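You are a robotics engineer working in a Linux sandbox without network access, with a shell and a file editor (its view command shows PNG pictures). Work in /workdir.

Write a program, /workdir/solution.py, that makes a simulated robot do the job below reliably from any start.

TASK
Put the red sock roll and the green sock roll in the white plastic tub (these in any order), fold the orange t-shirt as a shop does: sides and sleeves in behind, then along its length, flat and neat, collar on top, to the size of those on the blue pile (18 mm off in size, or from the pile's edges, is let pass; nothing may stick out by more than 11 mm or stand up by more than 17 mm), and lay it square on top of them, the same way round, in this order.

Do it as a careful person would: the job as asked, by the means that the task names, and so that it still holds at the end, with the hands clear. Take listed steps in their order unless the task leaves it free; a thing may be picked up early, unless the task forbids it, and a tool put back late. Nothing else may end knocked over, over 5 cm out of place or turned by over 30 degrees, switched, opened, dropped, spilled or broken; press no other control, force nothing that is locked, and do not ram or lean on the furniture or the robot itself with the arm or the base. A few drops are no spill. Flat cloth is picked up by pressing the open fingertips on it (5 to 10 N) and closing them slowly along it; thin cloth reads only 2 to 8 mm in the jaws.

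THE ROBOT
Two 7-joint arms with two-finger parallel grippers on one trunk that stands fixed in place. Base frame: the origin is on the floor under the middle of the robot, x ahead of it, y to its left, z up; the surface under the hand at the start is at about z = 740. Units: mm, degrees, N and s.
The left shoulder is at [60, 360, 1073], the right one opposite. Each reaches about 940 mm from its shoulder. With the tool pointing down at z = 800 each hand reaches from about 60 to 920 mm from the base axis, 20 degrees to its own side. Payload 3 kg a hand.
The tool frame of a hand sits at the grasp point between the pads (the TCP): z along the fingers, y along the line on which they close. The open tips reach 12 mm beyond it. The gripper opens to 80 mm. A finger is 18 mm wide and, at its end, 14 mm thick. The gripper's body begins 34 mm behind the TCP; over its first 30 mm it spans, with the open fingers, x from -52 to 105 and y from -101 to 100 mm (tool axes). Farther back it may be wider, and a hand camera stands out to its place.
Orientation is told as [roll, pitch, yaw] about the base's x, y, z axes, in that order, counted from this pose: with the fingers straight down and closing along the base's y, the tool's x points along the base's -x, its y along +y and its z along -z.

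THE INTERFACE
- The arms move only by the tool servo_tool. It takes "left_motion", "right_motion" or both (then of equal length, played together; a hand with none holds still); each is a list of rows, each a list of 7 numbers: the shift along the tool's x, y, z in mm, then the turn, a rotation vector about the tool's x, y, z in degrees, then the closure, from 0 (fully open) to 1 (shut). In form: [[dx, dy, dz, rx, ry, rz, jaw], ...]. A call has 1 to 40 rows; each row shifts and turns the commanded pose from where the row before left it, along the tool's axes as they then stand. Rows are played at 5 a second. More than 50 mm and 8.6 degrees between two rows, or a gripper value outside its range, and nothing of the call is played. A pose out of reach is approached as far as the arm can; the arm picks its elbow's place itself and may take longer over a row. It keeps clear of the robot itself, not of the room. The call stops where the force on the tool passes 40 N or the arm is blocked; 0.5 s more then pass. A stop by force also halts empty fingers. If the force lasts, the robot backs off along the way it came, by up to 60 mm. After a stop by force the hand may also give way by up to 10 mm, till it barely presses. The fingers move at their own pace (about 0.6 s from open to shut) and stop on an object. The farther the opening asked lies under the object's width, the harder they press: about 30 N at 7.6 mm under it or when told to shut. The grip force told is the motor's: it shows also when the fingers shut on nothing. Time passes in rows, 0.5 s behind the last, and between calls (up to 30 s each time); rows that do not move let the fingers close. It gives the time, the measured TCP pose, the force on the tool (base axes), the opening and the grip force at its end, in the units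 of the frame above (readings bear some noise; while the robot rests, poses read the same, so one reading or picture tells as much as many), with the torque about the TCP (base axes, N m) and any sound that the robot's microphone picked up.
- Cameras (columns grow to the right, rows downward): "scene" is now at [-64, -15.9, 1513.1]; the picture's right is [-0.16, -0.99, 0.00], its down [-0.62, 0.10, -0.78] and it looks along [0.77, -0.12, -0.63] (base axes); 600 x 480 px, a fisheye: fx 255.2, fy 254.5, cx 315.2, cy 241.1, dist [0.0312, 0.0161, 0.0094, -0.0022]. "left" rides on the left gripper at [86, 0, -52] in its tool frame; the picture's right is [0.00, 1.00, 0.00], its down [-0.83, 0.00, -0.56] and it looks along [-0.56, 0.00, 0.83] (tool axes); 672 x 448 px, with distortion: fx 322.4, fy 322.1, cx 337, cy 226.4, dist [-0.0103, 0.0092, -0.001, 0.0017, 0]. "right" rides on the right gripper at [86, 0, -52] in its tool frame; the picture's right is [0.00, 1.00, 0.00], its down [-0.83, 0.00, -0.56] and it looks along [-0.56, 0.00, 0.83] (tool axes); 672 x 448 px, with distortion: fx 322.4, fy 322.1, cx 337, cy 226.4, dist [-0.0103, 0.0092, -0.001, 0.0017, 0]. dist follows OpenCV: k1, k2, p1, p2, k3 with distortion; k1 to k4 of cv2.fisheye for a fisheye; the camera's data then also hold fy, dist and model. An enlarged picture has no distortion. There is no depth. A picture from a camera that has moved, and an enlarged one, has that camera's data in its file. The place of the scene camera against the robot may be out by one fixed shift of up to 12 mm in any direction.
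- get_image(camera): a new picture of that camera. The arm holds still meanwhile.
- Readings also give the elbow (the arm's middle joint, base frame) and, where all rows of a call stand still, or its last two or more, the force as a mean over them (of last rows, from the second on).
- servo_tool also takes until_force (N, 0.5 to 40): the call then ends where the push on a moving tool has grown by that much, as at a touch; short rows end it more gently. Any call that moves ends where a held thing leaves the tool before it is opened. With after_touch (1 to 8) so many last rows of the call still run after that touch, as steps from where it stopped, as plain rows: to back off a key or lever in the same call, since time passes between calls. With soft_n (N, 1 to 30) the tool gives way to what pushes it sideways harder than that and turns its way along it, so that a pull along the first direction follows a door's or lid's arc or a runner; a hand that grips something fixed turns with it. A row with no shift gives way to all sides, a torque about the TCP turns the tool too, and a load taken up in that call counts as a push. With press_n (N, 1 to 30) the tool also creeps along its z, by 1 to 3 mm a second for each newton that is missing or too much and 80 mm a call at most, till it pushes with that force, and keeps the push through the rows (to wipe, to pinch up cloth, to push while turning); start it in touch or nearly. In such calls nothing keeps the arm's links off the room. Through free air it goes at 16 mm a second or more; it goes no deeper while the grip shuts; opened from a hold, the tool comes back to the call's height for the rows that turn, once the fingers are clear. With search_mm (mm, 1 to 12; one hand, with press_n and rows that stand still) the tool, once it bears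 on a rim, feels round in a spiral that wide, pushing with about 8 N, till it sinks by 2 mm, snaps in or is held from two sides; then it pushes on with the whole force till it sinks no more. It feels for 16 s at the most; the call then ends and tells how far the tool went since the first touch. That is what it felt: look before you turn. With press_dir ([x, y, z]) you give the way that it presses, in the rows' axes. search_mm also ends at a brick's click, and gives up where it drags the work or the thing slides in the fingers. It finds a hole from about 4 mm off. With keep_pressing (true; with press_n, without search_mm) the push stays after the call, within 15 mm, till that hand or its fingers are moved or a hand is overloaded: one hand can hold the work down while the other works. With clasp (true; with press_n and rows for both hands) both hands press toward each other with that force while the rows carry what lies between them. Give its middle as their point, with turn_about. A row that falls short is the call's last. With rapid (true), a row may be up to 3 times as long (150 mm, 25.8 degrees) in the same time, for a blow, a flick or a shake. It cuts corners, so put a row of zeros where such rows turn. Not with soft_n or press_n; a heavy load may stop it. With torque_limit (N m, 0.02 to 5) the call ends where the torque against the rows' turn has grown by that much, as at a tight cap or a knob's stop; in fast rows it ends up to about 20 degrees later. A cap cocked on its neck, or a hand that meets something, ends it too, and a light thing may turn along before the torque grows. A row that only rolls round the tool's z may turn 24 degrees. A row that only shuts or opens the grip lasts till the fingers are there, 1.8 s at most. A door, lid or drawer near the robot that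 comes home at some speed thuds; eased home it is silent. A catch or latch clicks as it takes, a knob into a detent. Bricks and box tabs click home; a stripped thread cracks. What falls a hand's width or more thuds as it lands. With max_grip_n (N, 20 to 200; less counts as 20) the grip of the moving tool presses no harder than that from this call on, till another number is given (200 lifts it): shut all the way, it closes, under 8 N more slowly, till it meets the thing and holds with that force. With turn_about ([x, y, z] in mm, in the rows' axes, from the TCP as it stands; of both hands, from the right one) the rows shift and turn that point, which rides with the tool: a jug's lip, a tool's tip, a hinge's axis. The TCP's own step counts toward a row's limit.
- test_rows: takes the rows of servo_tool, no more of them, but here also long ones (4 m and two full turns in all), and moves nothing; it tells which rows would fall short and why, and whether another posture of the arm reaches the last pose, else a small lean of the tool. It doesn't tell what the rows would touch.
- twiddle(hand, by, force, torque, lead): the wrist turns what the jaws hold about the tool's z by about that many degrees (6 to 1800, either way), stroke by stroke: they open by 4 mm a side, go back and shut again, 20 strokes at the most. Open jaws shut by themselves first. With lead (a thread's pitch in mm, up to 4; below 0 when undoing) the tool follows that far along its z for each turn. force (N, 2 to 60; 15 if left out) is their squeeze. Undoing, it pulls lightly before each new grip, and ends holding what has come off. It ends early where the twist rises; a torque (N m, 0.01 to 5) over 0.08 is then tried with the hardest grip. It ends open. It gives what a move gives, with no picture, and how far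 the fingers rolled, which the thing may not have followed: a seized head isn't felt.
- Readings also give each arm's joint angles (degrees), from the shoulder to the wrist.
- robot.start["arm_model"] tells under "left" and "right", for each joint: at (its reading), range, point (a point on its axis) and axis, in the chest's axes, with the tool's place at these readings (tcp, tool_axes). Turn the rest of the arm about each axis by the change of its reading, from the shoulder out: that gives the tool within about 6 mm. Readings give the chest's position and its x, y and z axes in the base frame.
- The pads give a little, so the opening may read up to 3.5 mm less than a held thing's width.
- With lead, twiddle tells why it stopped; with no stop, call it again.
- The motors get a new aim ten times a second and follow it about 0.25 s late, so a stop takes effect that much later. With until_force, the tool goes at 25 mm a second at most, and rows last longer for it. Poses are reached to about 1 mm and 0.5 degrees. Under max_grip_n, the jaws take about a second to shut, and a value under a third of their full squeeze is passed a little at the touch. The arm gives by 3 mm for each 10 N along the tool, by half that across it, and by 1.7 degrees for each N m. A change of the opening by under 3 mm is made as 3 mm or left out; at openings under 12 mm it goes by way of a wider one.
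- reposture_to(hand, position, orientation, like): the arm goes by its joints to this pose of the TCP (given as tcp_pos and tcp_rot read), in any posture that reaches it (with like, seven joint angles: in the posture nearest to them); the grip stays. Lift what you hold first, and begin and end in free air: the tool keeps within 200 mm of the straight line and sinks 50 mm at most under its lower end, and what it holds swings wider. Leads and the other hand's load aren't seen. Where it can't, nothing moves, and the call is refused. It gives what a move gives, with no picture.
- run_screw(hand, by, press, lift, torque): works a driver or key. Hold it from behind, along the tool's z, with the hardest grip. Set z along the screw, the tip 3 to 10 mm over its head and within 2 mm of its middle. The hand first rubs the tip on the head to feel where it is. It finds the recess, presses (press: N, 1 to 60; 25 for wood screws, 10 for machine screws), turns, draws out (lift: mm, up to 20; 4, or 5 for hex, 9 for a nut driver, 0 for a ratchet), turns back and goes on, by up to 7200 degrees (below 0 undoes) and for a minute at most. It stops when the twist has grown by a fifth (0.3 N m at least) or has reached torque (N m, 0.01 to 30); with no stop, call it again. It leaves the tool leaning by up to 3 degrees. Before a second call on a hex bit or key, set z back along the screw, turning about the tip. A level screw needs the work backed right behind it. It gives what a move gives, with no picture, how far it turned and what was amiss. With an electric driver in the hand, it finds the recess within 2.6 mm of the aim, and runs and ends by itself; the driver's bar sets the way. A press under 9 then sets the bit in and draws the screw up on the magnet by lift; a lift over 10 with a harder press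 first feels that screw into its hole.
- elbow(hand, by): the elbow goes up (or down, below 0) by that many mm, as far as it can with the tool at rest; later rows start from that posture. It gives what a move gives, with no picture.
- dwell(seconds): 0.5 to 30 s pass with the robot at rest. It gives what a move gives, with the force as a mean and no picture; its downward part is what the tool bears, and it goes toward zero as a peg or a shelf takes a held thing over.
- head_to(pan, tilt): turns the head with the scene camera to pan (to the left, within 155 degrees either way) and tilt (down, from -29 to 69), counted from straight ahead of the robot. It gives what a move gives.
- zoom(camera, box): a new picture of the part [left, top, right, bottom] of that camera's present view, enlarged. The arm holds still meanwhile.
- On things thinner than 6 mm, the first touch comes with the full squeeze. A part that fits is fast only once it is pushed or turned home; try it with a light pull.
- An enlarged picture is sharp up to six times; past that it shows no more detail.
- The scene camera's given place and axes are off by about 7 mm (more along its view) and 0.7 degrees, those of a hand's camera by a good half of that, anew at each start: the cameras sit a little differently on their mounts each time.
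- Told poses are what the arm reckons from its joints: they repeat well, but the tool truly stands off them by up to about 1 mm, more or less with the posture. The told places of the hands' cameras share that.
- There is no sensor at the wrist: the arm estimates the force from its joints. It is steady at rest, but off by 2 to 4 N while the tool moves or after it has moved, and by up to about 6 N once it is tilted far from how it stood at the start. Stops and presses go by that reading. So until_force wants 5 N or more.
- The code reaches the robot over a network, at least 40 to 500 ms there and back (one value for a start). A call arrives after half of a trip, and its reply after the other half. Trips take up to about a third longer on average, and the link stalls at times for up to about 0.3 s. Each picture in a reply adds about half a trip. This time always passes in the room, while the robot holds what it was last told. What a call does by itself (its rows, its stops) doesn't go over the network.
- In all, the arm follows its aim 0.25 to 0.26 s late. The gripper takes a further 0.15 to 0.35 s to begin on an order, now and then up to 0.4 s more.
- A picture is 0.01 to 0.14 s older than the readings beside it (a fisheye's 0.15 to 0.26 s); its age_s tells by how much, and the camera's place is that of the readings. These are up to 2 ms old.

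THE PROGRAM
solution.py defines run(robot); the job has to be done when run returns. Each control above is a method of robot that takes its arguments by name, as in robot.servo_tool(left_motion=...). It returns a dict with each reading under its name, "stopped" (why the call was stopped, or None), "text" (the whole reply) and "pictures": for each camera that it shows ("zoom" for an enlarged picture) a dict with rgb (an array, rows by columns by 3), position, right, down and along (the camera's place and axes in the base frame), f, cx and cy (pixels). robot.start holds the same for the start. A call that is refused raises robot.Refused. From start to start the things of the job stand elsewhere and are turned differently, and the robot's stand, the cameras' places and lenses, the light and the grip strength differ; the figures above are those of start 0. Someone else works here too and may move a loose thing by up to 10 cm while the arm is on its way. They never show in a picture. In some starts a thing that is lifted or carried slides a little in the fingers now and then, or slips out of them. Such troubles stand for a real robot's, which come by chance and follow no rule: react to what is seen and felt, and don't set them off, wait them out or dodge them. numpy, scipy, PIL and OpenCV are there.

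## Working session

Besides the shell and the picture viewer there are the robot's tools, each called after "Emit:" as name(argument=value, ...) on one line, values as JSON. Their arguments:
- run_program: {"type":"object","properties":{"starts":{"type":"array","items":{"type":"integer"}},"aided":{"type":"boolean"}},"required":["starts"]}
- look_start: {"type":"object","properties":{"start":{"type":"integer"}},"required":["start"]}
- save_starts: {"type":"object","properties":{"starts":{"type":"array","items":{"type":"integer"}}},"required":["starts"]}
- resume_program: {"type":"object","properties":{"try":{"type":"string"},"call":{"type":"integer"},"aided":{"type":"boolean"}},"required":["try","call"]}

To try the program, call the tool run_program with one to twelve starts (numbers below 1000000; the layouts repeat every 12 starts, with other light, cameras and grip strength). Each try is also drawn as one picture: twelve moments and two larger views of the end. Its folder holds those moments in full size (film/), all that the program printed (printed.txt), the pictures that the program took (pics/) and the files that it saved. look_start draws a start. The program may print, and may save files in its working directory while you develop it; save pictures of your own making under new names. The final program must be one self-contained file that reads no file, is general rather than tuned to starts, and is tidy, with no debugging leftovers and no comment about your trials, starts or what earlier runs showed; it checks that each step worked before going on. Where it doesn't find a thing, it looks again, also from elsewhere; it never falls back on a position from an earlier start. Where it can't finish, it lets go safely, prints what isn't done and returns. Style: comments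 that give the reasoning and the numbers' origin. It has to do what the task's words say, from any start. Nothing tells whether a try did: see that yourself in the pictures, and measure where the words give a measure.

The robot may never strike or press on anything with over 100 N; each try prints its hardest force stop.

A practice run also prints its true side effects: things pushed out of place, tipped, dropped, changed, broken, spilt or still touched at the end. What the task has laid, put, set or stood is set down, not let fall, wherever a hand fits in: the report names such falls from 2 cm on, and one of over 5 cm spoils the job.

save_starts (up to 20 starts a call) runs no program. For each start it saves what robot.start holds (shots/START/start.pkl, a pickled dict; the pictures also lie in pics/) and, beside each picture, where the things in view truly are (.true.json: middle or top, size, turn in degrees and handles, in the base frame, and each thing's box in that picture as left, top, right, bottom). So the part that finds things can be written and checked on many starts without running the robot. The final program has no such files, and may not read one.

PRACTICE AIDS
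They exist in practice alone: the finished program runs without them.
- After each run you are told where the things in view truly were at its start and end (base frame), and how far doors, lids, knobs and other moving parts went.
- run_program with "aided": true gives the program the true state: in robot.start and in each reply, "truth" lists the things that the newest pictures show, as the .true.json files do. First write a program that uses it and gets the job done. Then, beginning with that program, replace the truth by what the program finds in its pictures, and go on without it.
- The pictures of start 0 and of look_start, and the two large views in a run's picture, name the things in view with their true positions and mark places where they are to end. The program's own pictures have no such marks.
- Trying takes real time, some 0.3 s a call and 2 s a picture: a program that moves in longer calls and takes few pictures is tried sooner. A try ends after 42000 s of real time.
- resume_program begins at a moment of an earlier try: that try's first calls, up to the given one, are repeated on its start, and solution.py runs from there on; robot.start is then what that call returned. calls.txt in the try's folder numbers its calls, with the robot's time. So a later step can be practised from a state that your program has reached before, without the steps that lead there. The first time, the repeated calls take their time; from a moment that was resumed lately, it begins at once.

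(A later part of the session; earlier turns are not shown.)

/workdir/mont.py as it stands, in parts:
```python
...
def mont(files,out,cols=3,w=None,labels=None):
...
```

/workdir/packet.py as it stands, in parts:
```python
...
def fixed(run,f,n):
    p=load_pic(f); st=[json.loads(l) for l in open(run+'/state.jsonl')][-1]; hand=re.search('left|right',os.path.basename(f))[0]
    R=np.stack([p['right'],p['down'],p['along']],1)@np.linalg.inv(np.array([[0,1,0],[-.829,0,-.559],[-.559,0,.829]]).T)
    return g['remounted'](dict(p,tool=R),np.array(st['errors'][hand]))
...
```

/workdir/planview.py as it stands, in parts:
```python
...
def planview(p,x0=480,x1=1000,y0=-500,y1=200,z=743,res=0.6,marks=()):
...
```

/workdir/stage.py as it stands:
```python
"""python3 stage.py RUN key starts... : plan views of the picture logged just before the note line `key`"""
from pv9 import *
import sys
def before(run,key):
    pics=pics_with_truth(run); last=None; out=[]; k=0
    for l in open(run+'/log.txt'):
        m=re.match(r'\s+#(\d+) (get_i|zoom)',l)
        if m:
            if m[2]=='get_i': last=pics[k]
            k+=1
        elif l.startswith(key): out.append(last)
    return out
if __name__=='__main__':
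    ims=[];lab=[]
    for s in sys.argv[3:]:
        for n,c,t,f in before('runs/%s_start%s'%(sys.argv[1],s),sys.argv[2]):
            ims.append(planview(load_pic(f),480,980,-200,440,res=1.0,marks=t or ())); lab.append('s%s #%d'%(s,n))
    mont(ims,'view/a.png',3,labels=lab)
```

View /workdir/view/b.png

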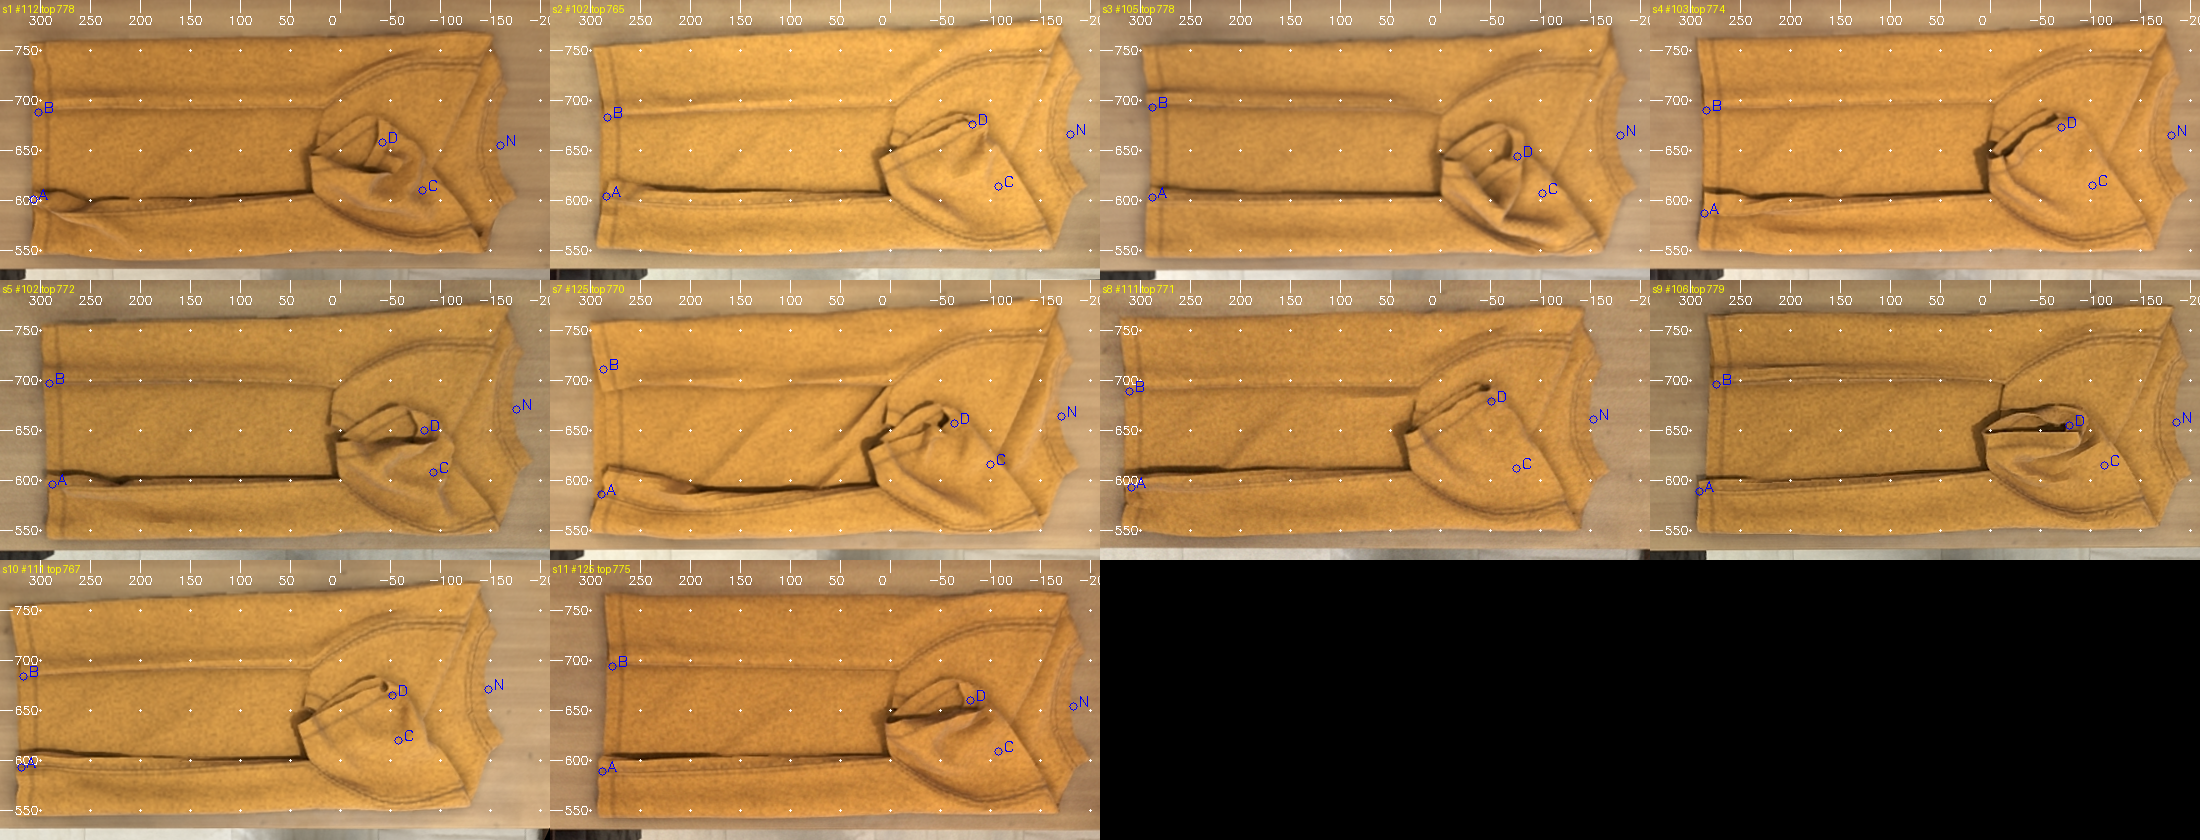

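View /workdir/view/a.png

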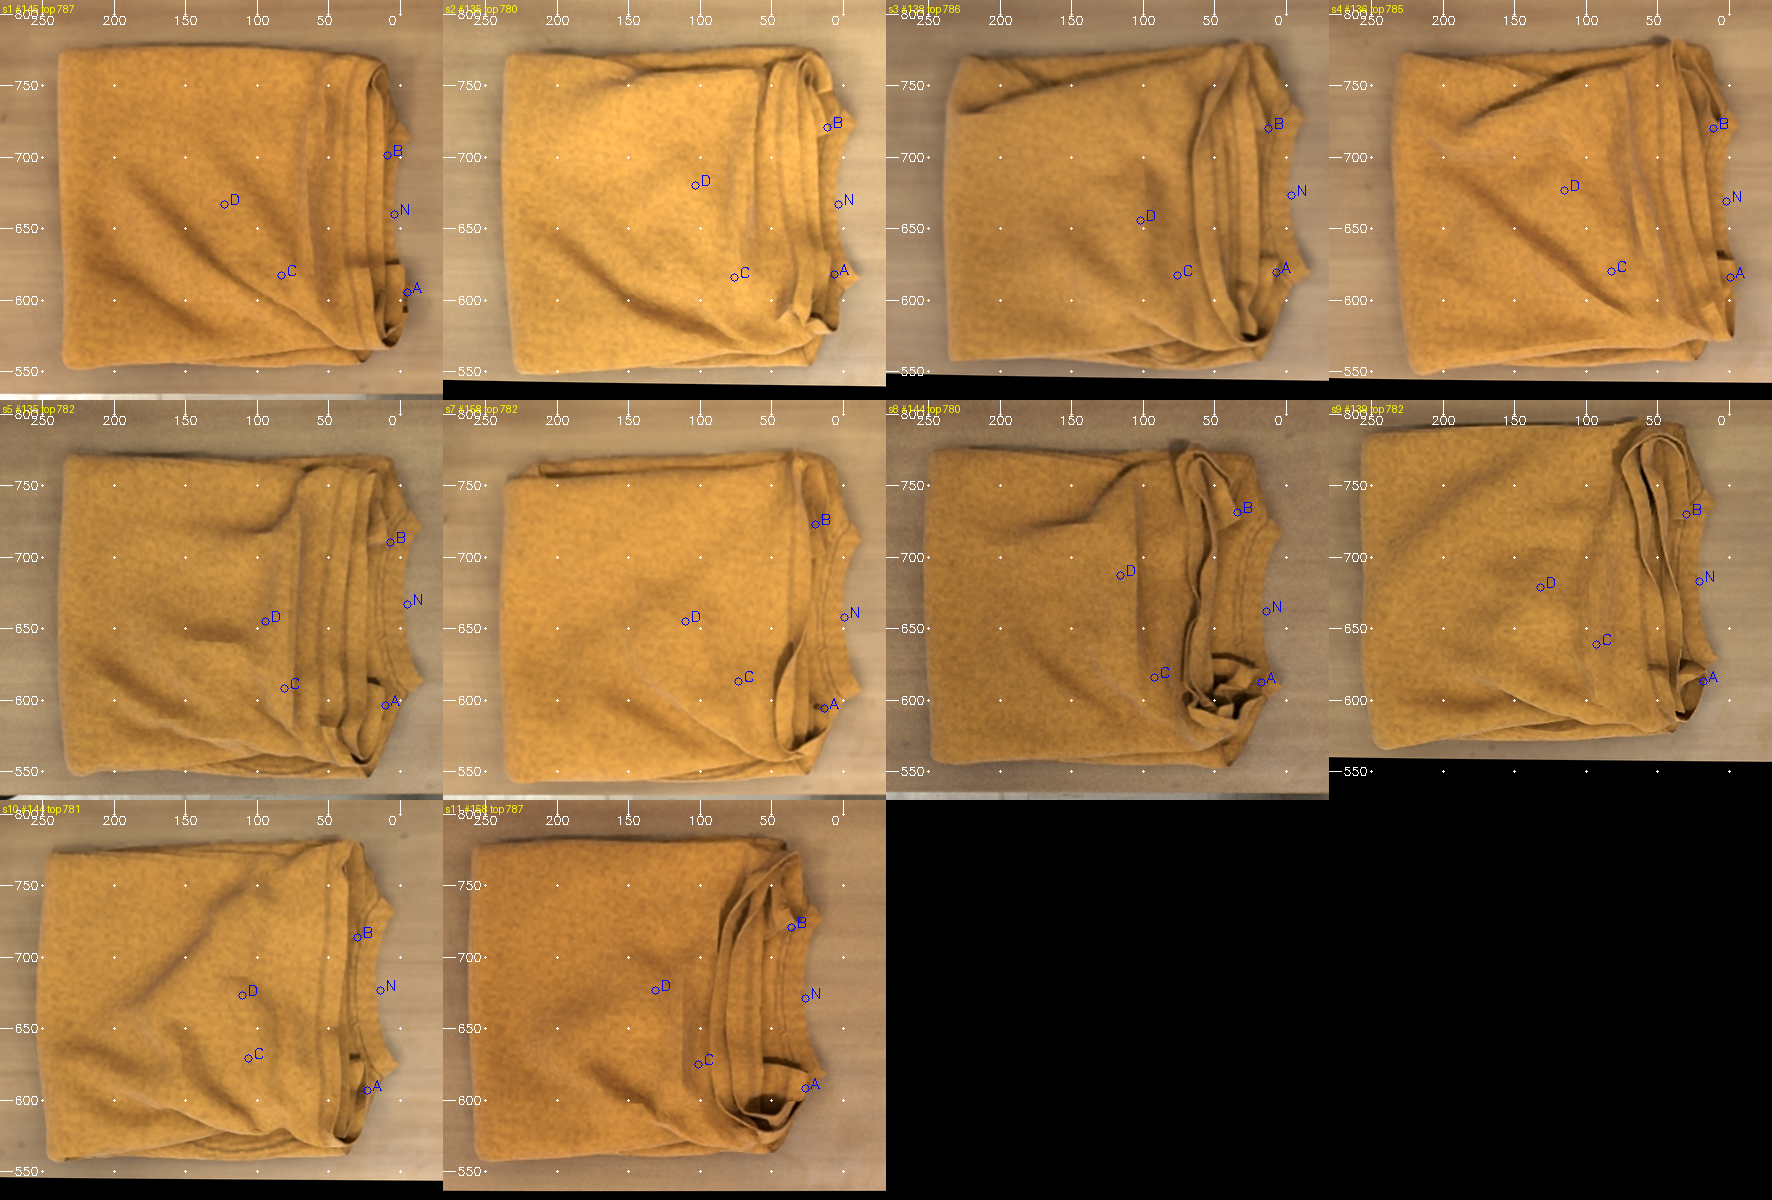

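```bash
cd /workdir && sed -n '/^far fold/,/^stacked/p' runs/024_start5/log.txt | sed 's/CORNERS.*//' | cut -c1-300
```

```text
far fold [92.0, 60.0] [109.0, 463.0] [[ 906.8 -125.9] 96.0 m0.0] 127.145 52.383 [551.0, -109.0]
  #98 servo t=230.6(+4.1) w=3835 16r  L[588 255 760][  0   0 -84] w29.9 F[0 1 0] e[ 298  341 1296] R[ 551 -109  759][ 0  0 96] w29.9 F[-1  1  1] e[ 293 -282 1289] 
  #99 servo t=237.6(+7.0) w=4085 8r press_n L[590 254 754][  1   0 -84] w4.1 F[1 0 9] e[ 302  341 1291] R[ 552 -109  755][ 0  0 96] w2.7 F[-2  2  8] e[ 295 -282 1286] 
  #100 servo t=245.0(+7.4) w=4329 31r  L[610 279 872][  0   0 -90] w56.1 F[ 0  0 -1] e[ 242  361 1344] R[684 -79 873][ 0  0 90] w55.8 F[0 0 0] e[ 307 -283 1273] 
  #101 servo t=248.8(+3.8) w=4342 12r  L[ 673  141 1114][ 0 10  0] w78.2 F[1 0 0] e[ 259  307 1326] R[ 500 -540 1042][0 0 0] w79.6 F[0 0 0] e[  79 -378 1399] 
  #102 get_i t=248.8(+0.0) w=4344 left TRUTH [[596, 288, 761], [697, 291, 758], [608, -93, 746], [650, -84, 755], [671, -176, 742]] top 772 open 0.57 
strip [[657.7  55.1] 91.5 485x230] [-113.0, -110.0] [108.0, 103.0] [220.0, 213.0] [239.0, 238.0, 239.0, 239.0, 238.0, 239.0, 240.0, 240.0, 241.0]
  #103 repos t=255.4(+6.6) w=4365 left [738 433 927][   3    0 -178] e[ 292  415 1296] q[ -18   33   13   95   -5   54 -182] 
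  #104 repos t=259.0(+3.6) w=4379 right [563 128 925][ -3 -24   2] e[ 221 -195 1304] q[ 45  30   1 102 -33  37  70] 
  #105 servo t=260.4(+1.4) w=4383 1r  L[738 434 927][   3    0 -179] w36.4 F[ 0  0 -2] e[ 292  416 1296] R[562 128 926][ -3 -24   2] w35.7 F[ 0 -1  0] e[ 220 -195 1305] 
  #106 elbow t=261.3(+0.9) w=4386 left [738 433 927][   3    0 -179] e[ 292  416 1296] q[ -18   33   13   95   -5   54 -183] left hand out of reach, approached as far as the arm can: row 1
  #107 elbow t=262.2(+0.9) w=4389 right [562 128 926][ -3 -24   2] e[ 220 -195 1305] q[ 46  30   1 102 -34  37  70] right hand out of reach, approached as far as the arm can: row 1
  #108 servo t=265.3(+3.1) w=4431 9r  L[737 283 762][   3    0 -178] w36.4 F[0 0 0] e[ 353  367 1218] q[  -5   49   12   93  -10   38 -168] R[559 279 764][ -3 -24   2] w35.7 F[-2  0 -3] e[ 247  -94 1102] q[ 55  70   1  55 -31  46  74] 
  #109 servo t=272.3(+7.0) w=4732 8r press_n L[738 281 755][   4    0 -178] w8.5 F[ 1 -1  8] e[ 355  367 1212] q[  -5   50   12   93  -10   38 -168] R[565 279 758][ -3 -24   2] w3.7 F[-2 -2  9] e[ 249  -94 1090] q[ 54  72   1  52 -31  47  73] 
  #110 servo t=276.0(+3.7) w=4869 14r  L[743 181 923][   3    0 -180] w3.7 F[0 0 0] e[ 314  335 1276] q[   0   37   17   88   -9   55 -161] R[569 180 922][ -3 -29   1] w3.7 F[-1 -1 -2] e[ 218 -158 1275] q[ 53  37  -4  92 -35  39  76] 
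  #111 zoom t=276.0(+0.0) w=4873 scene TRUTH [[589, 160, 935], [708, 182, 934], [608, 81, 746], [653, 92, 754], [667, -5, 742]] top 936 open 0.32 
  #112 get_i t=276.0(+0.0) w=4880 left TRUTH [[589, 160, 935], [708, 182, 934], [608, 81, 746], [653, 92, 754], [667, -5, 742]] top 936 open 0.32 
collar [[656.5 -15. ] 90.0 m0.0]
  #113 servo t=278.5(+2.5) w=4967 4r  L[746  93 867][   3    0 -180] w3.7 F[-1  1 -1] e[ 341  296 1227] q[   8   48   17   80  -12   53 -153] R[573  92 866][ -4 -30   1] w3.7 F[-1 -1 -1] e[ 221 -177 1290] q[ 52  34 -10 108 -43  26  81] 
  #114 zoom t=278.5(+0.0) w=4972 scene TRUTH [[593, 72, 877], [710, 94, 877], [608, 81, 746], [653, 92, 754], [667, -5, 742]] top 880 open 0.30 
  #115 get_i t=278.5(+0.0) w=4978 left TRUTH [[593, 72, 877], [710, 94, 877], [608, 81, 746], [653, 92, 754], [667, -5, 742]] top 880 open 0.30 
collar [[656.5 -15. ] 90.0 m0.0]
  #116 servo t=283.5(+5.0) w=5163 14r  L[747  20 881][   4    0 -180] w55.8 F[ 0  1 -1] e[ 345  263 1200] q[  14   53   18   68  -13   59 -148] R[572  22 879][ -3 -29   1] w55.8 F[-1 -2 -2] e[ 213 -212 1321] q[ 49  26 -12 119 -47  20  81] 
  #117 servo t=284.9(+1.4) w=5167 4r  L[746 150 916][   4    0 -180] w55.8 F[ 0  0 -2] e[ 322  324 1265] R[ 573 -108  915][ -3 -29   1] w55.8 F[-1  0 -2] e[ 187 -281 1363] 
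  #118 repos t=288.9(+4.0) w=5179 left [ 500  540 1042][0 0 0] e[  78  379 1399] q[-12 -11 -10 135  -2  55 -21] 
  #119 repos t=292.1(+3.2) w=5189 right [ 500 -540 1042][0 0 0] e[  75 -387 1398] q[ -3 -11 -18 135  -4  55 -19] 
  #120 servo t=295.1(+3.0) w=5199 12r  L[ 708   57 1020][-1 18  0] w79.9 F[0 0 1] e[ 336  257 1214] 
  #121 get_i t=295.1(+0.0) w=5200 left TRUTH [[596, 10, 748], [710, 7, 755], [608, 81, 745], [655, 94, 758], [667, -5, 742]] top 782 open 0.30 
neat [[658.8 111.8] 90.0 255x225] [255.0, 242.0] [225.0, 221.0] 10.5 13.5
STRICT the shirt is not folded to the pile's size
neat [[658.8 111.8] 90.0 255x225] [255.0, 242.0] [225.0, 221.0] 10.5 13.5
  #122 servo t=298.4(+3.3) w=5209 12r  L[ 500  540 1039][0 0 0] w79.9 F[ 0 -1  0] e[  80  379 1398] 
  #123 servo t=300.7(+2.3) w=5215 5r  R[ 673 -416 1115][ 0 14  0] w79.6 F[-1  3  1] e[ 247 -364 1340] 
  #124 get_i t=300.7(+0.0) w=5217 right TRUTH [[596, 10, 748], [710, 7, 755], [608, 81, 745], [655, 94, 758], [667, -5, 742]] top 782 open 0.30 
  #125 servo t=304.8(+4.1) w=5228 12r  R[ 679 -547  867][  0 -15  89] w79.6 F[-1  1 -1] e[ 288 -450 1289] 
  #126 servo t=306.8(+2.0) w=5235 7r  R[ 680 -548  763][  0 -15  90] w79.6 F[-1  1  1] e[ 323 -468 1233] 
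  #127 servo t=310.0(+3.2) w=5247 12r  R[ 678 -334  763][  0 -15  89] w79.6 F[-1 -1  2] e[ 328 -384 1258] 
  #128 servo t=310.8(+0.8) w=5250 1r  R[ 677 -346  763][  0 -15  89] w79.6 F[ 0  2 -1] e[ 327 -390 1258] 
  #129 servo t=314.4(+3.6) w=5260 15r  R[ 674 -219 1114][ 0 14  0] w79.6 F[0 0 1] e[ 255 -312 1331] 
  #130 get_i t=314.4(+0.0) w=5261 right TRUTH [[596, 10, 748], [710, 7, 755], [608, 81, 745], [655, 94, 758], [667, -5, 742]] top 782 open 0.30 
pile [[ 676.8 -216.5] 5.8 232x209] [[ 680.7 -219.2] 3.0 231x208]
  #131 servo t=316.9(+2.5) w=5268 4r  L[ 500  541 1039][0 0 0] w79.9 F[-1 -1 -1] e[  80  379 1398] R[ 675 -348 1114][ 0 14  0] w79.6 F[-1  1  1] e[ 247 -346 1340] 
  #132 repos t=317.7(+0.8) w=5271 left [ 499  541 1042][0 0 0] e[  79  378 1399] q[-12 -10 -10 135  -2  56 -21] 
  #133 repos t=320.7(+3.0) w=5280 right [ 500 -540 1042][0 0 0] e[  78 -381 1398] q[ -9 -11 -12 135  -3  56 -20] 
  #134 servo t=324.0(+3.3) w=5289 12r  L[ 704   54 1019][-1 18  0] w79.9 F[ 1 -1  0] e[ 333  258 1219] 
  #135 get_i t=324.0(+0.0) w=5291 left TRUTH [[596, 10, 748], [710, 7, 755], [608, 81, 745], [655, 94, 758], [667, -5, 742]] top 782 open 0.30 
packet [[659.5 112.5] 90.0 253x226] [-114.0, -106.0] [111.0, 110.0] [225.0, 216.0] [[-104.0, 121.0], [-116.0, 124.0], [-115.0, 125.0], [-124.0, 124.0], [-115.0, 122.0]] [-3.0, -127.0]
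  #136 repos t=328.3(+4.3) w=5303 left [566 182 926][  4 -27  -7] e[ 173  322 1377] q[ 27   7 -12 142 -50   8  58] 
  #137 repos t=332.6(+4.3) w=5316 right [ 756 -129  926][  -3    4 -172] e[ 320 -309 1264] q[   7   40   14   84   -9   53 -165] 
  #138 servo t=333.9(+1.3) w=5319 1r  L[566 181 926][  3 -27  -7] w45.9 F[-1  1 -1] e[ 174  322 1377] R[ 756 -130  927][  -3    4 -172] w45.6 F[-1  0 -1] e[ 320 -309 1265] 
  #139 elbow t=334.8(+0.9) w=5322 left [566 181 926][  3 -27  -7] e[ 174  322 1377] q[ 26   7 -11 142 -48   7  55] left hand out of reach, approached as far as the arm can: row 1
  #140 elbow t=335.7(+0.9) w=5324 right [ 756 -130  928][  -3    4 -172] e[ 320 -309 1265] q[   6   40   14   84   -9   53 -165] right hand out of reach, approached as far as the arm can: row 1
  #141 servo t=338.1(+2.4) w=5357 9r  L[563  32 763][  3 -27  -7] w45.9 F[-2  1  0] e[ 256  186 1268] q[ 48  39 -19 118 -70   4  98] R[756  21 763][  -3    4 -172] w45.6 F[-1  0  1] e[ 355 -224 1107] q[  22   70   12   55  -12   51 -156] 
  #142 servo t=341.9(+3.8) w=5607 8r press_n L[567  32 758][  3 -27  -7] w4.8 F[-2  2  7] e[ 260  183 1262] q[ 47  41 -19 117 -70   3  98] R[757  23 760][  -3    4 -172] w6.5 F[-1  0  8] e[ 355 -223 1102] q[  22   71   12   54  -12   51 -156] 
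  #143 servo t=343.7(+1.8) w=5710 6r  L[569  79 841][  3 -27 -18] w4.8 F[-2  1 -1] e[ 242  255 1323] q[ 35  26 -13 128 -68   1  75] R[754  40 839][ -3   4 177] w6.5 F[ 0  0 -1] e[ 344 -217 1147] q[  24   63   11   56  -11   57 -143] 
  #144 zoom t=343.7(+0.0) w=5716 scene TRUTH [[604, 60, 841], [709, 38, 844], [613, 79, 772], [661, 92, 773], [668, 34, 840]] top 854 open 0.23 
  #145 get_i t=343.7(+0.0) w=5725 left TRUTH [[604, 60, 841], [709, 38, 845], [613, 79, 772], [661, 92, 773], [668, 34, 840]] top 854 open 0.23 
behind 0.0
  #146 get_i t=343.7(+0.0) w=5734 right TRUTH [[604, 60, 841], [709, 38, 845], [613, 79, 772], [661, 92, 773], [668, 34, 840]] top 854 open 0.23 
behind 0.0
  #147 servo t=348.3(+4.6) w=6451 18r  L[ 522 -140 1025][  4 -27 -91] w4.4 F[1 0 0] e[ 286  342 1308] R[ 541 -329 1026][ -3   4 104] w6.1 F[0 2 0] e[  87 -363 1398] 
  #148 zoom t=348.3(+0.0) w=6468 scene TRUTH [[514, -179, 1026], [531, -286, 1032], [516, -194, 939], [547, -238, 935], [510, -249, 1027]] top 1037 open 0.08 
  #149 servo t=359.0(+10.7) w=6963 25r  L[ 773 -113  925][  0 -42 -91] w56.4 F[-1  1  2] e[ 373  273 1105] R[ 795 -305  929][ 14   2 104] w56.1 F[0 0 1] e[ 365 -325 1185] 
  #150 servo t=360.4(+1.4) w=6967 4r  L[773  17 925][  0 -42 -91] w56.4 F[2 0 1] e[ 376  396 1146] R[ 796 -434  930][ 14   2 104] w56.1 F[-1  0  2] e[ 366 -375 1187] 
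  #151 repos t=363.5(+3.1) w=6974 left [ 500  540 1042][0 0 0] e[  79  379 1398] q[-12 -10 -10 135  -2  56 -21] 
  #152 repos t=366.7(+3.2) w=6982 right [ 500 -540 1042][0 0 0] e[  76 -386 1398] q[ -4 -11 -17 135  -4  56 -19] 
  #153 servo t=370.0(+3.3) w=6989 9r  R[ 725 -216 1063][ 0 20  0] w79.9 F[0 1 1] e[ 331 -306 1248] 
  #154 get_i t=370.0(+0.0) w=6990 right TRUTH [[768, -162, 793], [778, -261, 795], [669, -178, 801], [672, -226, 786], [770, -223, 788]] top 817 open 0.29 
stacked [[ 665.3 -219. ] 4.5 235x225] [[ 676.8 -216.5] 5.8 232x209] 376.0
```

```bash
cd /workdir && for n in 0 6; do echo == $n; grep -vE "^  #" runs/024_start$n/log.txt | cut -c1-200; done; for n in 1 2 3 4 5 7 8 9 10 11; do echo == $n;  grep -vE "^  #" runs/024_start$n/log.txt | sed '/^strip/,$d' | cut -c1-200; done
```

```text
== 0
variant 0 112.0 210.0 hem 36.0 end 58.0 2.0 release 40.0 24.0 0.0
sock [[ 623.8 -193.7] -80.5 69x39] [[ 759.3 -194.5] 80.5 73x53] [623.0, -188.0, 755.0, 99.0, 4.0, -26.0, 76.0] 1.0
sock [[ 757.2 -196.1] 80.2 69x40] [758.0, -190.0, 755.0, 80.0, -4.0, -26.0, 76.0] 1.0
sleeve [[612.  -91.6] 40.6 m2.0] [[526.6 202.2] -8.2 m5.3]
spread [[ 761.1 -184.8] 89.0 m1.3] [[ 942.2 -212.8] 76.9 m5.9] 502.446 0.096
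The shirt is taken up again: the shirt does not lie open
sleeve [[734.2 -70.7] 53.0 m4.0] [[729.9 248.7] -83.0 m5.7]
sleeve [[755.1 -78. ] 56.5 m3.8] [[853.1 298.1] -85.3 m4.3]
sleeve [[800.7 -93.7] 64.5 m4.2] [[852.8 298.5] -77.4 m3.9]
sleeve [[ 817.9 -174.8] 62.9 m3.1] [[623.3 103.4] 7.0 m4.2]
The shirt is taken up again: the shirt could not be opened out
CUTOFF
== 6
variant 6 116.0 207.0 hem 36.0 end 46.0 -10.0 release 40.0 24.0 0.0
sock [[634.  -37.5] -90.0 68x38] [[758.6 -26.6] 66.5 80x49] [634.0, -32.0, 755.0, 90.0, -0.0, -26.0, 76.0] 1.0
sock [[757.7 -27.8] 67.4 69x41] [[ 911.5 -132.4] 8.7 45x18] [760.0, -22.0, 755.0, 67.0, -1.0, -2.0, 76.0] 1.0
sleeve [[613.3 -91.5] 41.2 m2.1] [[523.9 201.5] -7.4 m5.2]
spread [[741.3 -67.8] 83.5 m1.3] [[1094.2  -57.5] 96.9 m6.0] 500.684 0.099
The shirt is taken up again: the shirt does not lie open
sleeve [[735.7 -53.2] 50.0 m3.6] [[871.7 310.9] -90.6 m4.8]
sleeve [[760.2 -67.1] 53.4 m3.7] [[875.1 304.4] -87.6 m4.2]
sleeve [[749.2 -64.4] 52.9 m3.7] [[873.  303.8] -89.5 m4.1]
sleeve [[752.6 -65.5] 52.9 m3.8] [[871.4 304.2] -88.7 m3.7]
The shirt is taken up again: the shirt could not be opened out
CUTOFF
== 1
variant 1 116.0 207.0 hem 36.0 end 46.0 2.0 release 25.0 30.0 0.0
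sock [[ 665.7 -173.7] -75.3 67x39] [[ 764.2 -185.2] 82.4 63x49] [664.0, -168.0, 755.0, 105.0, 7.0, -25.0, 76.0] 1.0
sock [[ 763.2 -189.6] 82.4 68x40] [[ 901. -240.] 0.0 62x40] [764.0, -184.0, 755.0, 82.0, -3.0, -26.0, 76.0] 1.0
sleeve [[613.2 -87.1] 39.1 m1.1] [[543.5 224.3] -13.8 m4.6]
spread [[ 748.5 -154.3] 85.7 m1.4] [[ 730.2 -170.9] 77.8 m1.4] 423.404 0.098
spread [[ 821.1 -179.6] 97.1 m1.1] [[ 813.  -176.9] 96.5 m0.6] 431.897 0.011
far fold [103.0, 60.0] [100.0, 462.0] [[ 915.4 -107.4] 97.8 m0.0] 136.144 46.008 [550.0, -82.0]
== 2
variant 2 112.0 210.0 hem 36.0 end 46.0 -10.0 release 45.0 32.0 18.0
sock [[ 622.4 -330.7] 76.0 68x39] [[ 748.9 -347.9] 86.2 71x53] [624.0, -325.0, 755.0, 76.0, -6.0, -25.0, 76.0] 1.0
sock [[ 747.2 -348.5] 86.4 68x40] [748.0, -342.0, 755.0, 86.0, -2.0, -26.0, 76.0] 1.0
sleeve [[608.8 -85.2] 37.9 m0.9] [[550.1 247.2] -17.8 m4.5]
spread [[ 742.  -186.6] 85.2 m0.7] [[ 732.1 -192.6] 80.0 m0.8] 429.698 0.099
spread [[ 824.1 -200.7] 97.4 m0.9] [[ 809.2 -200.3] 95.4 m1.3] 432.892 0.009
far fold [104.0, 60.0] [102.0, 466.0] [[ 919.9 -127.8] 97.5 m0.0] 136.155 44.662 [553.0, -105.0]
== 3
variant 3 116.0 207.0 hem 36.0 end 68.0 2.0 release 40.0 24.0 0.0
sock [[ 617.5 -221.3] -60.9 68x39] [[ 738.  -204.5] 29.1 62x33] [615.0, -216.0, 755.0, 119.0, 13.0, -23.0, 76.0] 1.0
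sock [[ 741.4 -227.2] 86.2 68x41] [742.0, -221.0, 755.0, 86.0, -2.0, -26.0, 76.0] 1.0
sleeve [[619.5 -99.9] 41.9 m1.5] [[536.2 220.8] -12.8 m4.8]
spread [[ 738.9 -187.6] 85.3 m1.3] [[ 689.  -204.3] 72.2 m1.2] 424.71 0.094
spread [[ 828.4 -200.4] 99.5 m1.4] [[ 812.4 -199. ] 96.9 m0.6] 435.653 0.007
far fold [94.0, 60.0] [105.0, 466.0] [[ 910.8 -125.9] 97.2 m0.0] 131.083 50.647 [554.0, -114.0]
== 4
variant 4 116.0 207.0 hem 36.0 end 58.0 2.0 release 25.0 30.0 0.0
sock [[ 610.7 -291.2] 71.6 68x40] [[ 746.3 -295.4] 85.6 71x55] [613.0, -286.0, 755.0, 72.0, -4.0, -13.0, 76.0] 1.0
sock [[ 744.2 -296.6] 86.2 69x41] [745.0, -291.0, 755.0, 86.0, -2.0, -26.0, 76.0] 1.0
sleeve [[621.3 -94.7] 41.1 m1.0] [[542.4 220.2] -12.9 m4.5]
spread [[ 739.4 -176.5] 83.4 m1.2] [[ 726.2 -191.3] 75.4 m1.6] 425.741 0.099
spread [[ 821.4 -199.8] 96.9 m1.2] [[ 807.7 -198.8] 95.0 m0.6] 433.344 0.01
far fold [102.0, 60.0] [97.0, 466.0] [[ 915.9 -127.9] 97.4 m0.0] 136.877 42.172 [551.0, -102.0]
== 5
variant 5 112.0 210.0 hem 36.0 end 46.0 2.0 release 45.0 32.0 18.0
sock [[ 622.9 -228.2] 70.0 67x39] [[ 769.8 -241.3] -77.0 71x55] [625.0, -223.0, 755.0, 70.0, -5.0, -13.0, 76.0] 1.0
sock [[ 767.3 -239.2] -77.7 68x41] [766.0, -233.0, 755.0, 102.0, 6.0, -25.0, 76.0] 1.0
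sleeve [[632.7 -96.1] 43.7 m1.1] [[535.8 204.9] -7.9 m4.6]
spread [[ 740.5 -179. ] 84.8 m1.0] [[ 700.  -214.1] 68.9 m1.6] 412.488 0.099
spread [[ 824.4 -199.1] 98.6 m1.0] [[ 813.2 -195.4] 97.1 m0.7] 435.029 0.007
far fold [92.0, 60.0] [109.0, 463.0] [[ 906.8 -125.9] 96.0 m0.0] 127.145 52.383 [551.0, -109.0]
== 7
variant 7 112.0 210.0 hem 36.0 end 68.0 2.0 release 25.0 30.0 0.0
sock [[ 652.4 -175.5] -70.6 68x39] [[ 743.6 -178.3] 84.6 70x48] [650.0, -170.0, 755.0, 109.0, 9.0, -25.0, 76.0] 1.0
sock [[ 742.3 -180.7] 84.3 68x40] [743.0, -175.0, 755.0, 84.0, -3.0, -26.0, 76.0] 1.0
sleeve [[ 617.4 -101.1] 42.2 m1.6] [[532.5 215. ] -12.1 m4.9]
spread [[ 749.7 -180.6] 88.8 m1.0] [[ 710.5 -209.5] 74.5 m1.6] 418.24 0.097
spread [[ 820.6 -189.7] 100.9 m1.2] [[ 928.  -129.5] 120.5 m3.3] 402.331 0.01
spread [[ 833.6 -206.1] 102.4 m1.2] [[ 840.5 -197.2] 101.2 m1.0] 436.923 0.095
spread [[ 815.1 -187.7] 95.8 m1.3] [[ 816.1 -185.5] 95.9 m1.3] 428.993 0.008
far fold [103.0, 60.0] [97.0, 463.0] [[ 911.4 -117.5] 96.6 m0.0] 131.214 39.6 [549.0, -85.0]
== 8
variant 8 112.0 210.0 hem 46.0 end 58.0 2.0 release 45.0 32.0 18.0
sock [[ 633.4 -118.8] 69.4 69x39] [[ 736.3 -146.5] 74.4 72x49] [636.0, -113.0, 755.0, 69.0, -9.0, -24.0, 76.0] 1.0
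sock [[ 734.8 -148. ] 74.7 68x41] [736.0, -142.0, 755.0, 75.0, -7.0, -25.0, 76.0] 1.0
sleeve [[605.8 -92.1] 39.6 m2.0] [[667.3 202.9] -104.8 m4.7]
spread [[ 740.1 -151.5] 83.5 m1.5] [[ 732.1 -155.9] 79.0 m1.1] 430.123 0.096
spread [[ 822.2 -168.5] 97.8 m1.0] [[ 809.3 -167.9] 95.6 m0.8] 433.348 0.015
far fold [104.0, 60.0] [100.0, 467.0] [[916.9 -95. ] 97.7 m0.0] 135.428 42.389 [550.0, -75.0]
== 9
variant 9 116.0 207.0 hem 46.0 end 46.0 2.0 release 40.0 24.0 0.0
sock [[ 638.8 -226.2] 76.0 68x39] [[ 752.7 -266.6] 82.6 71x51] [640.0, -220.0, 755.0, 76.0, -6.0, -25.0, 76.0] 1.0
sock [[ 751.6 -266.7] 81.9 68x40] [[ 920.5 -291.8] 0.0 46x39] [752.0, -261.0, 755.0, 82.0, -4.0, -26.0, 76.0] 1.0
sleeve [[613.2 -94.2] 39.6 m1.5] [[541.7 211.8] -13.3 m4.9]
spread [[ 754.2 -180.8] 89.1 m1.0] [[ 731.7 -209.4] 76.5 m1.2] 420.255 0.099
spread [[ 819.5 -197.1] 97.2 m1.1] [[ 805.  -196.8] 95.0 m0.7] 433.192 0.013
far fold [100.0, 60.0] [95.0, 467.0] [[ 911.1 -125.1] 97.4 m0.0] 132.368 40.571 [550.0, -100.0]
== 10
variant 10 112.0 210.0 hem 46.0 end 46.0 -10.0 release 25.0 30.0 0.0
sock [[ 653.5 -138.7] 68.2 68x39] [[ 776. -127.] 74.1 78x51] [656.0, -133.0, 755.0, 68.0, -5.0, -13.0, 76.0] 1.0
sock [[ 774.7 -128.6] 73.7 69x40] [[ 906.9 -210.4] -14.0 77x37] [776.0, -123.0, 755.0, 74.0, -4.0, -13.0, 76.0] 1.0
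sleeve [[601.1 -85.7] 37.7 m1.6] [[545.4 240.3] -18.0 m5.0]
spread [[ 752.5 -139.4] 86.1 m1.1] [[ 734.2 -151.4] 79.1 m1.4] 425.889 0.098
spread [[ 827.2 -159.8] 96.8 m1.1] [[ 819.9 -154.6] 96.4 m0.7] 433.733 0.008
far fold [96.0, 60.0] [101.0, 460.0] [[915.7 -88.8] 96.7 m0.0] 128.373 43.495 [557.0, -61.0]
== 11
variant 11 116.0 207.0 hem 46.0 end 68.0 2.0 release 45.0 32.0 18.0
sock [[ 612.  -329.1] 63.4 68x39] [[ 756.9 -318.3] 73.1 79x54] [615.0, -324.0, 755.0, 63.0, -6.0, -13.0, 76.0] 1.0
socks: a move was cut short: stopped in row 6 (right hand): the held thing left the tool; the commanded pose is now the measured one
sock [[ 755.1 -318.9] 72.3 69x41] [[ 734.4 -363.1] -19.7 75x35] [757.0, -313.0, 755.0, 72.0, -8.0, -25.0, 76.0] 1.0
sock [[ 728.8 -367.9] -22.4 72x41] [729.0, -368.0, 755.0, 68.0, -10.0, -24.0, 80.0] 0.0
sock [[ 572.5 -266.2] -90.0 69x40] [572.0, -260.0, 755.0, 90.0, -0.0, -26.0, 76.0] 1.0
sleeve [[618.4 -97.5] 41.1 m1.3] [[540.1 215.2] -13.0 m4.7]
spread [[ 742.5 -181.4] 85.5 m0.9] [[ 713.3 -195. ] 76.1 m1.0] 426.881 0.098
spread [[ 817.9 -200. ] 97.2 m1.0] [[ 807.3 -199.3] 95.6 m0.7] 432.017 0.008
far fold [105.0, 60.0] [104.0, 466.0] [[ 914.4 -127.4] 97.0 m0.0] 136.148 49.254 [550.0, -103.0]
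```

```bash
cd /workdir && python3 - <<'E'
from packet import *
ims=[];lab=[]
for s,key,idxs in (('0','sleeve',[0]),('0','spread',[0]),('1','spread',[0]),('6','sleeve',[0]),('6','spread',[0]),('1','sleeve',[0]),('0','sleeve',[1,2,4]),('6','sleeve',[1,2,3])):
    run='runs/024_start'+s; b=before(run,key)
    for i in idxs:
        n,c,t,f=b[i]
        ims.append(planview(fixed(run,f,n),480,1000,-300,460,z=744,res=1.3,marks=t or ())); lab.append('s%s %s %d #%d'%(s,key,i,n))
mont(ims,'view/a.png',3,labels=lab)
E
```

```text
(no output)
```

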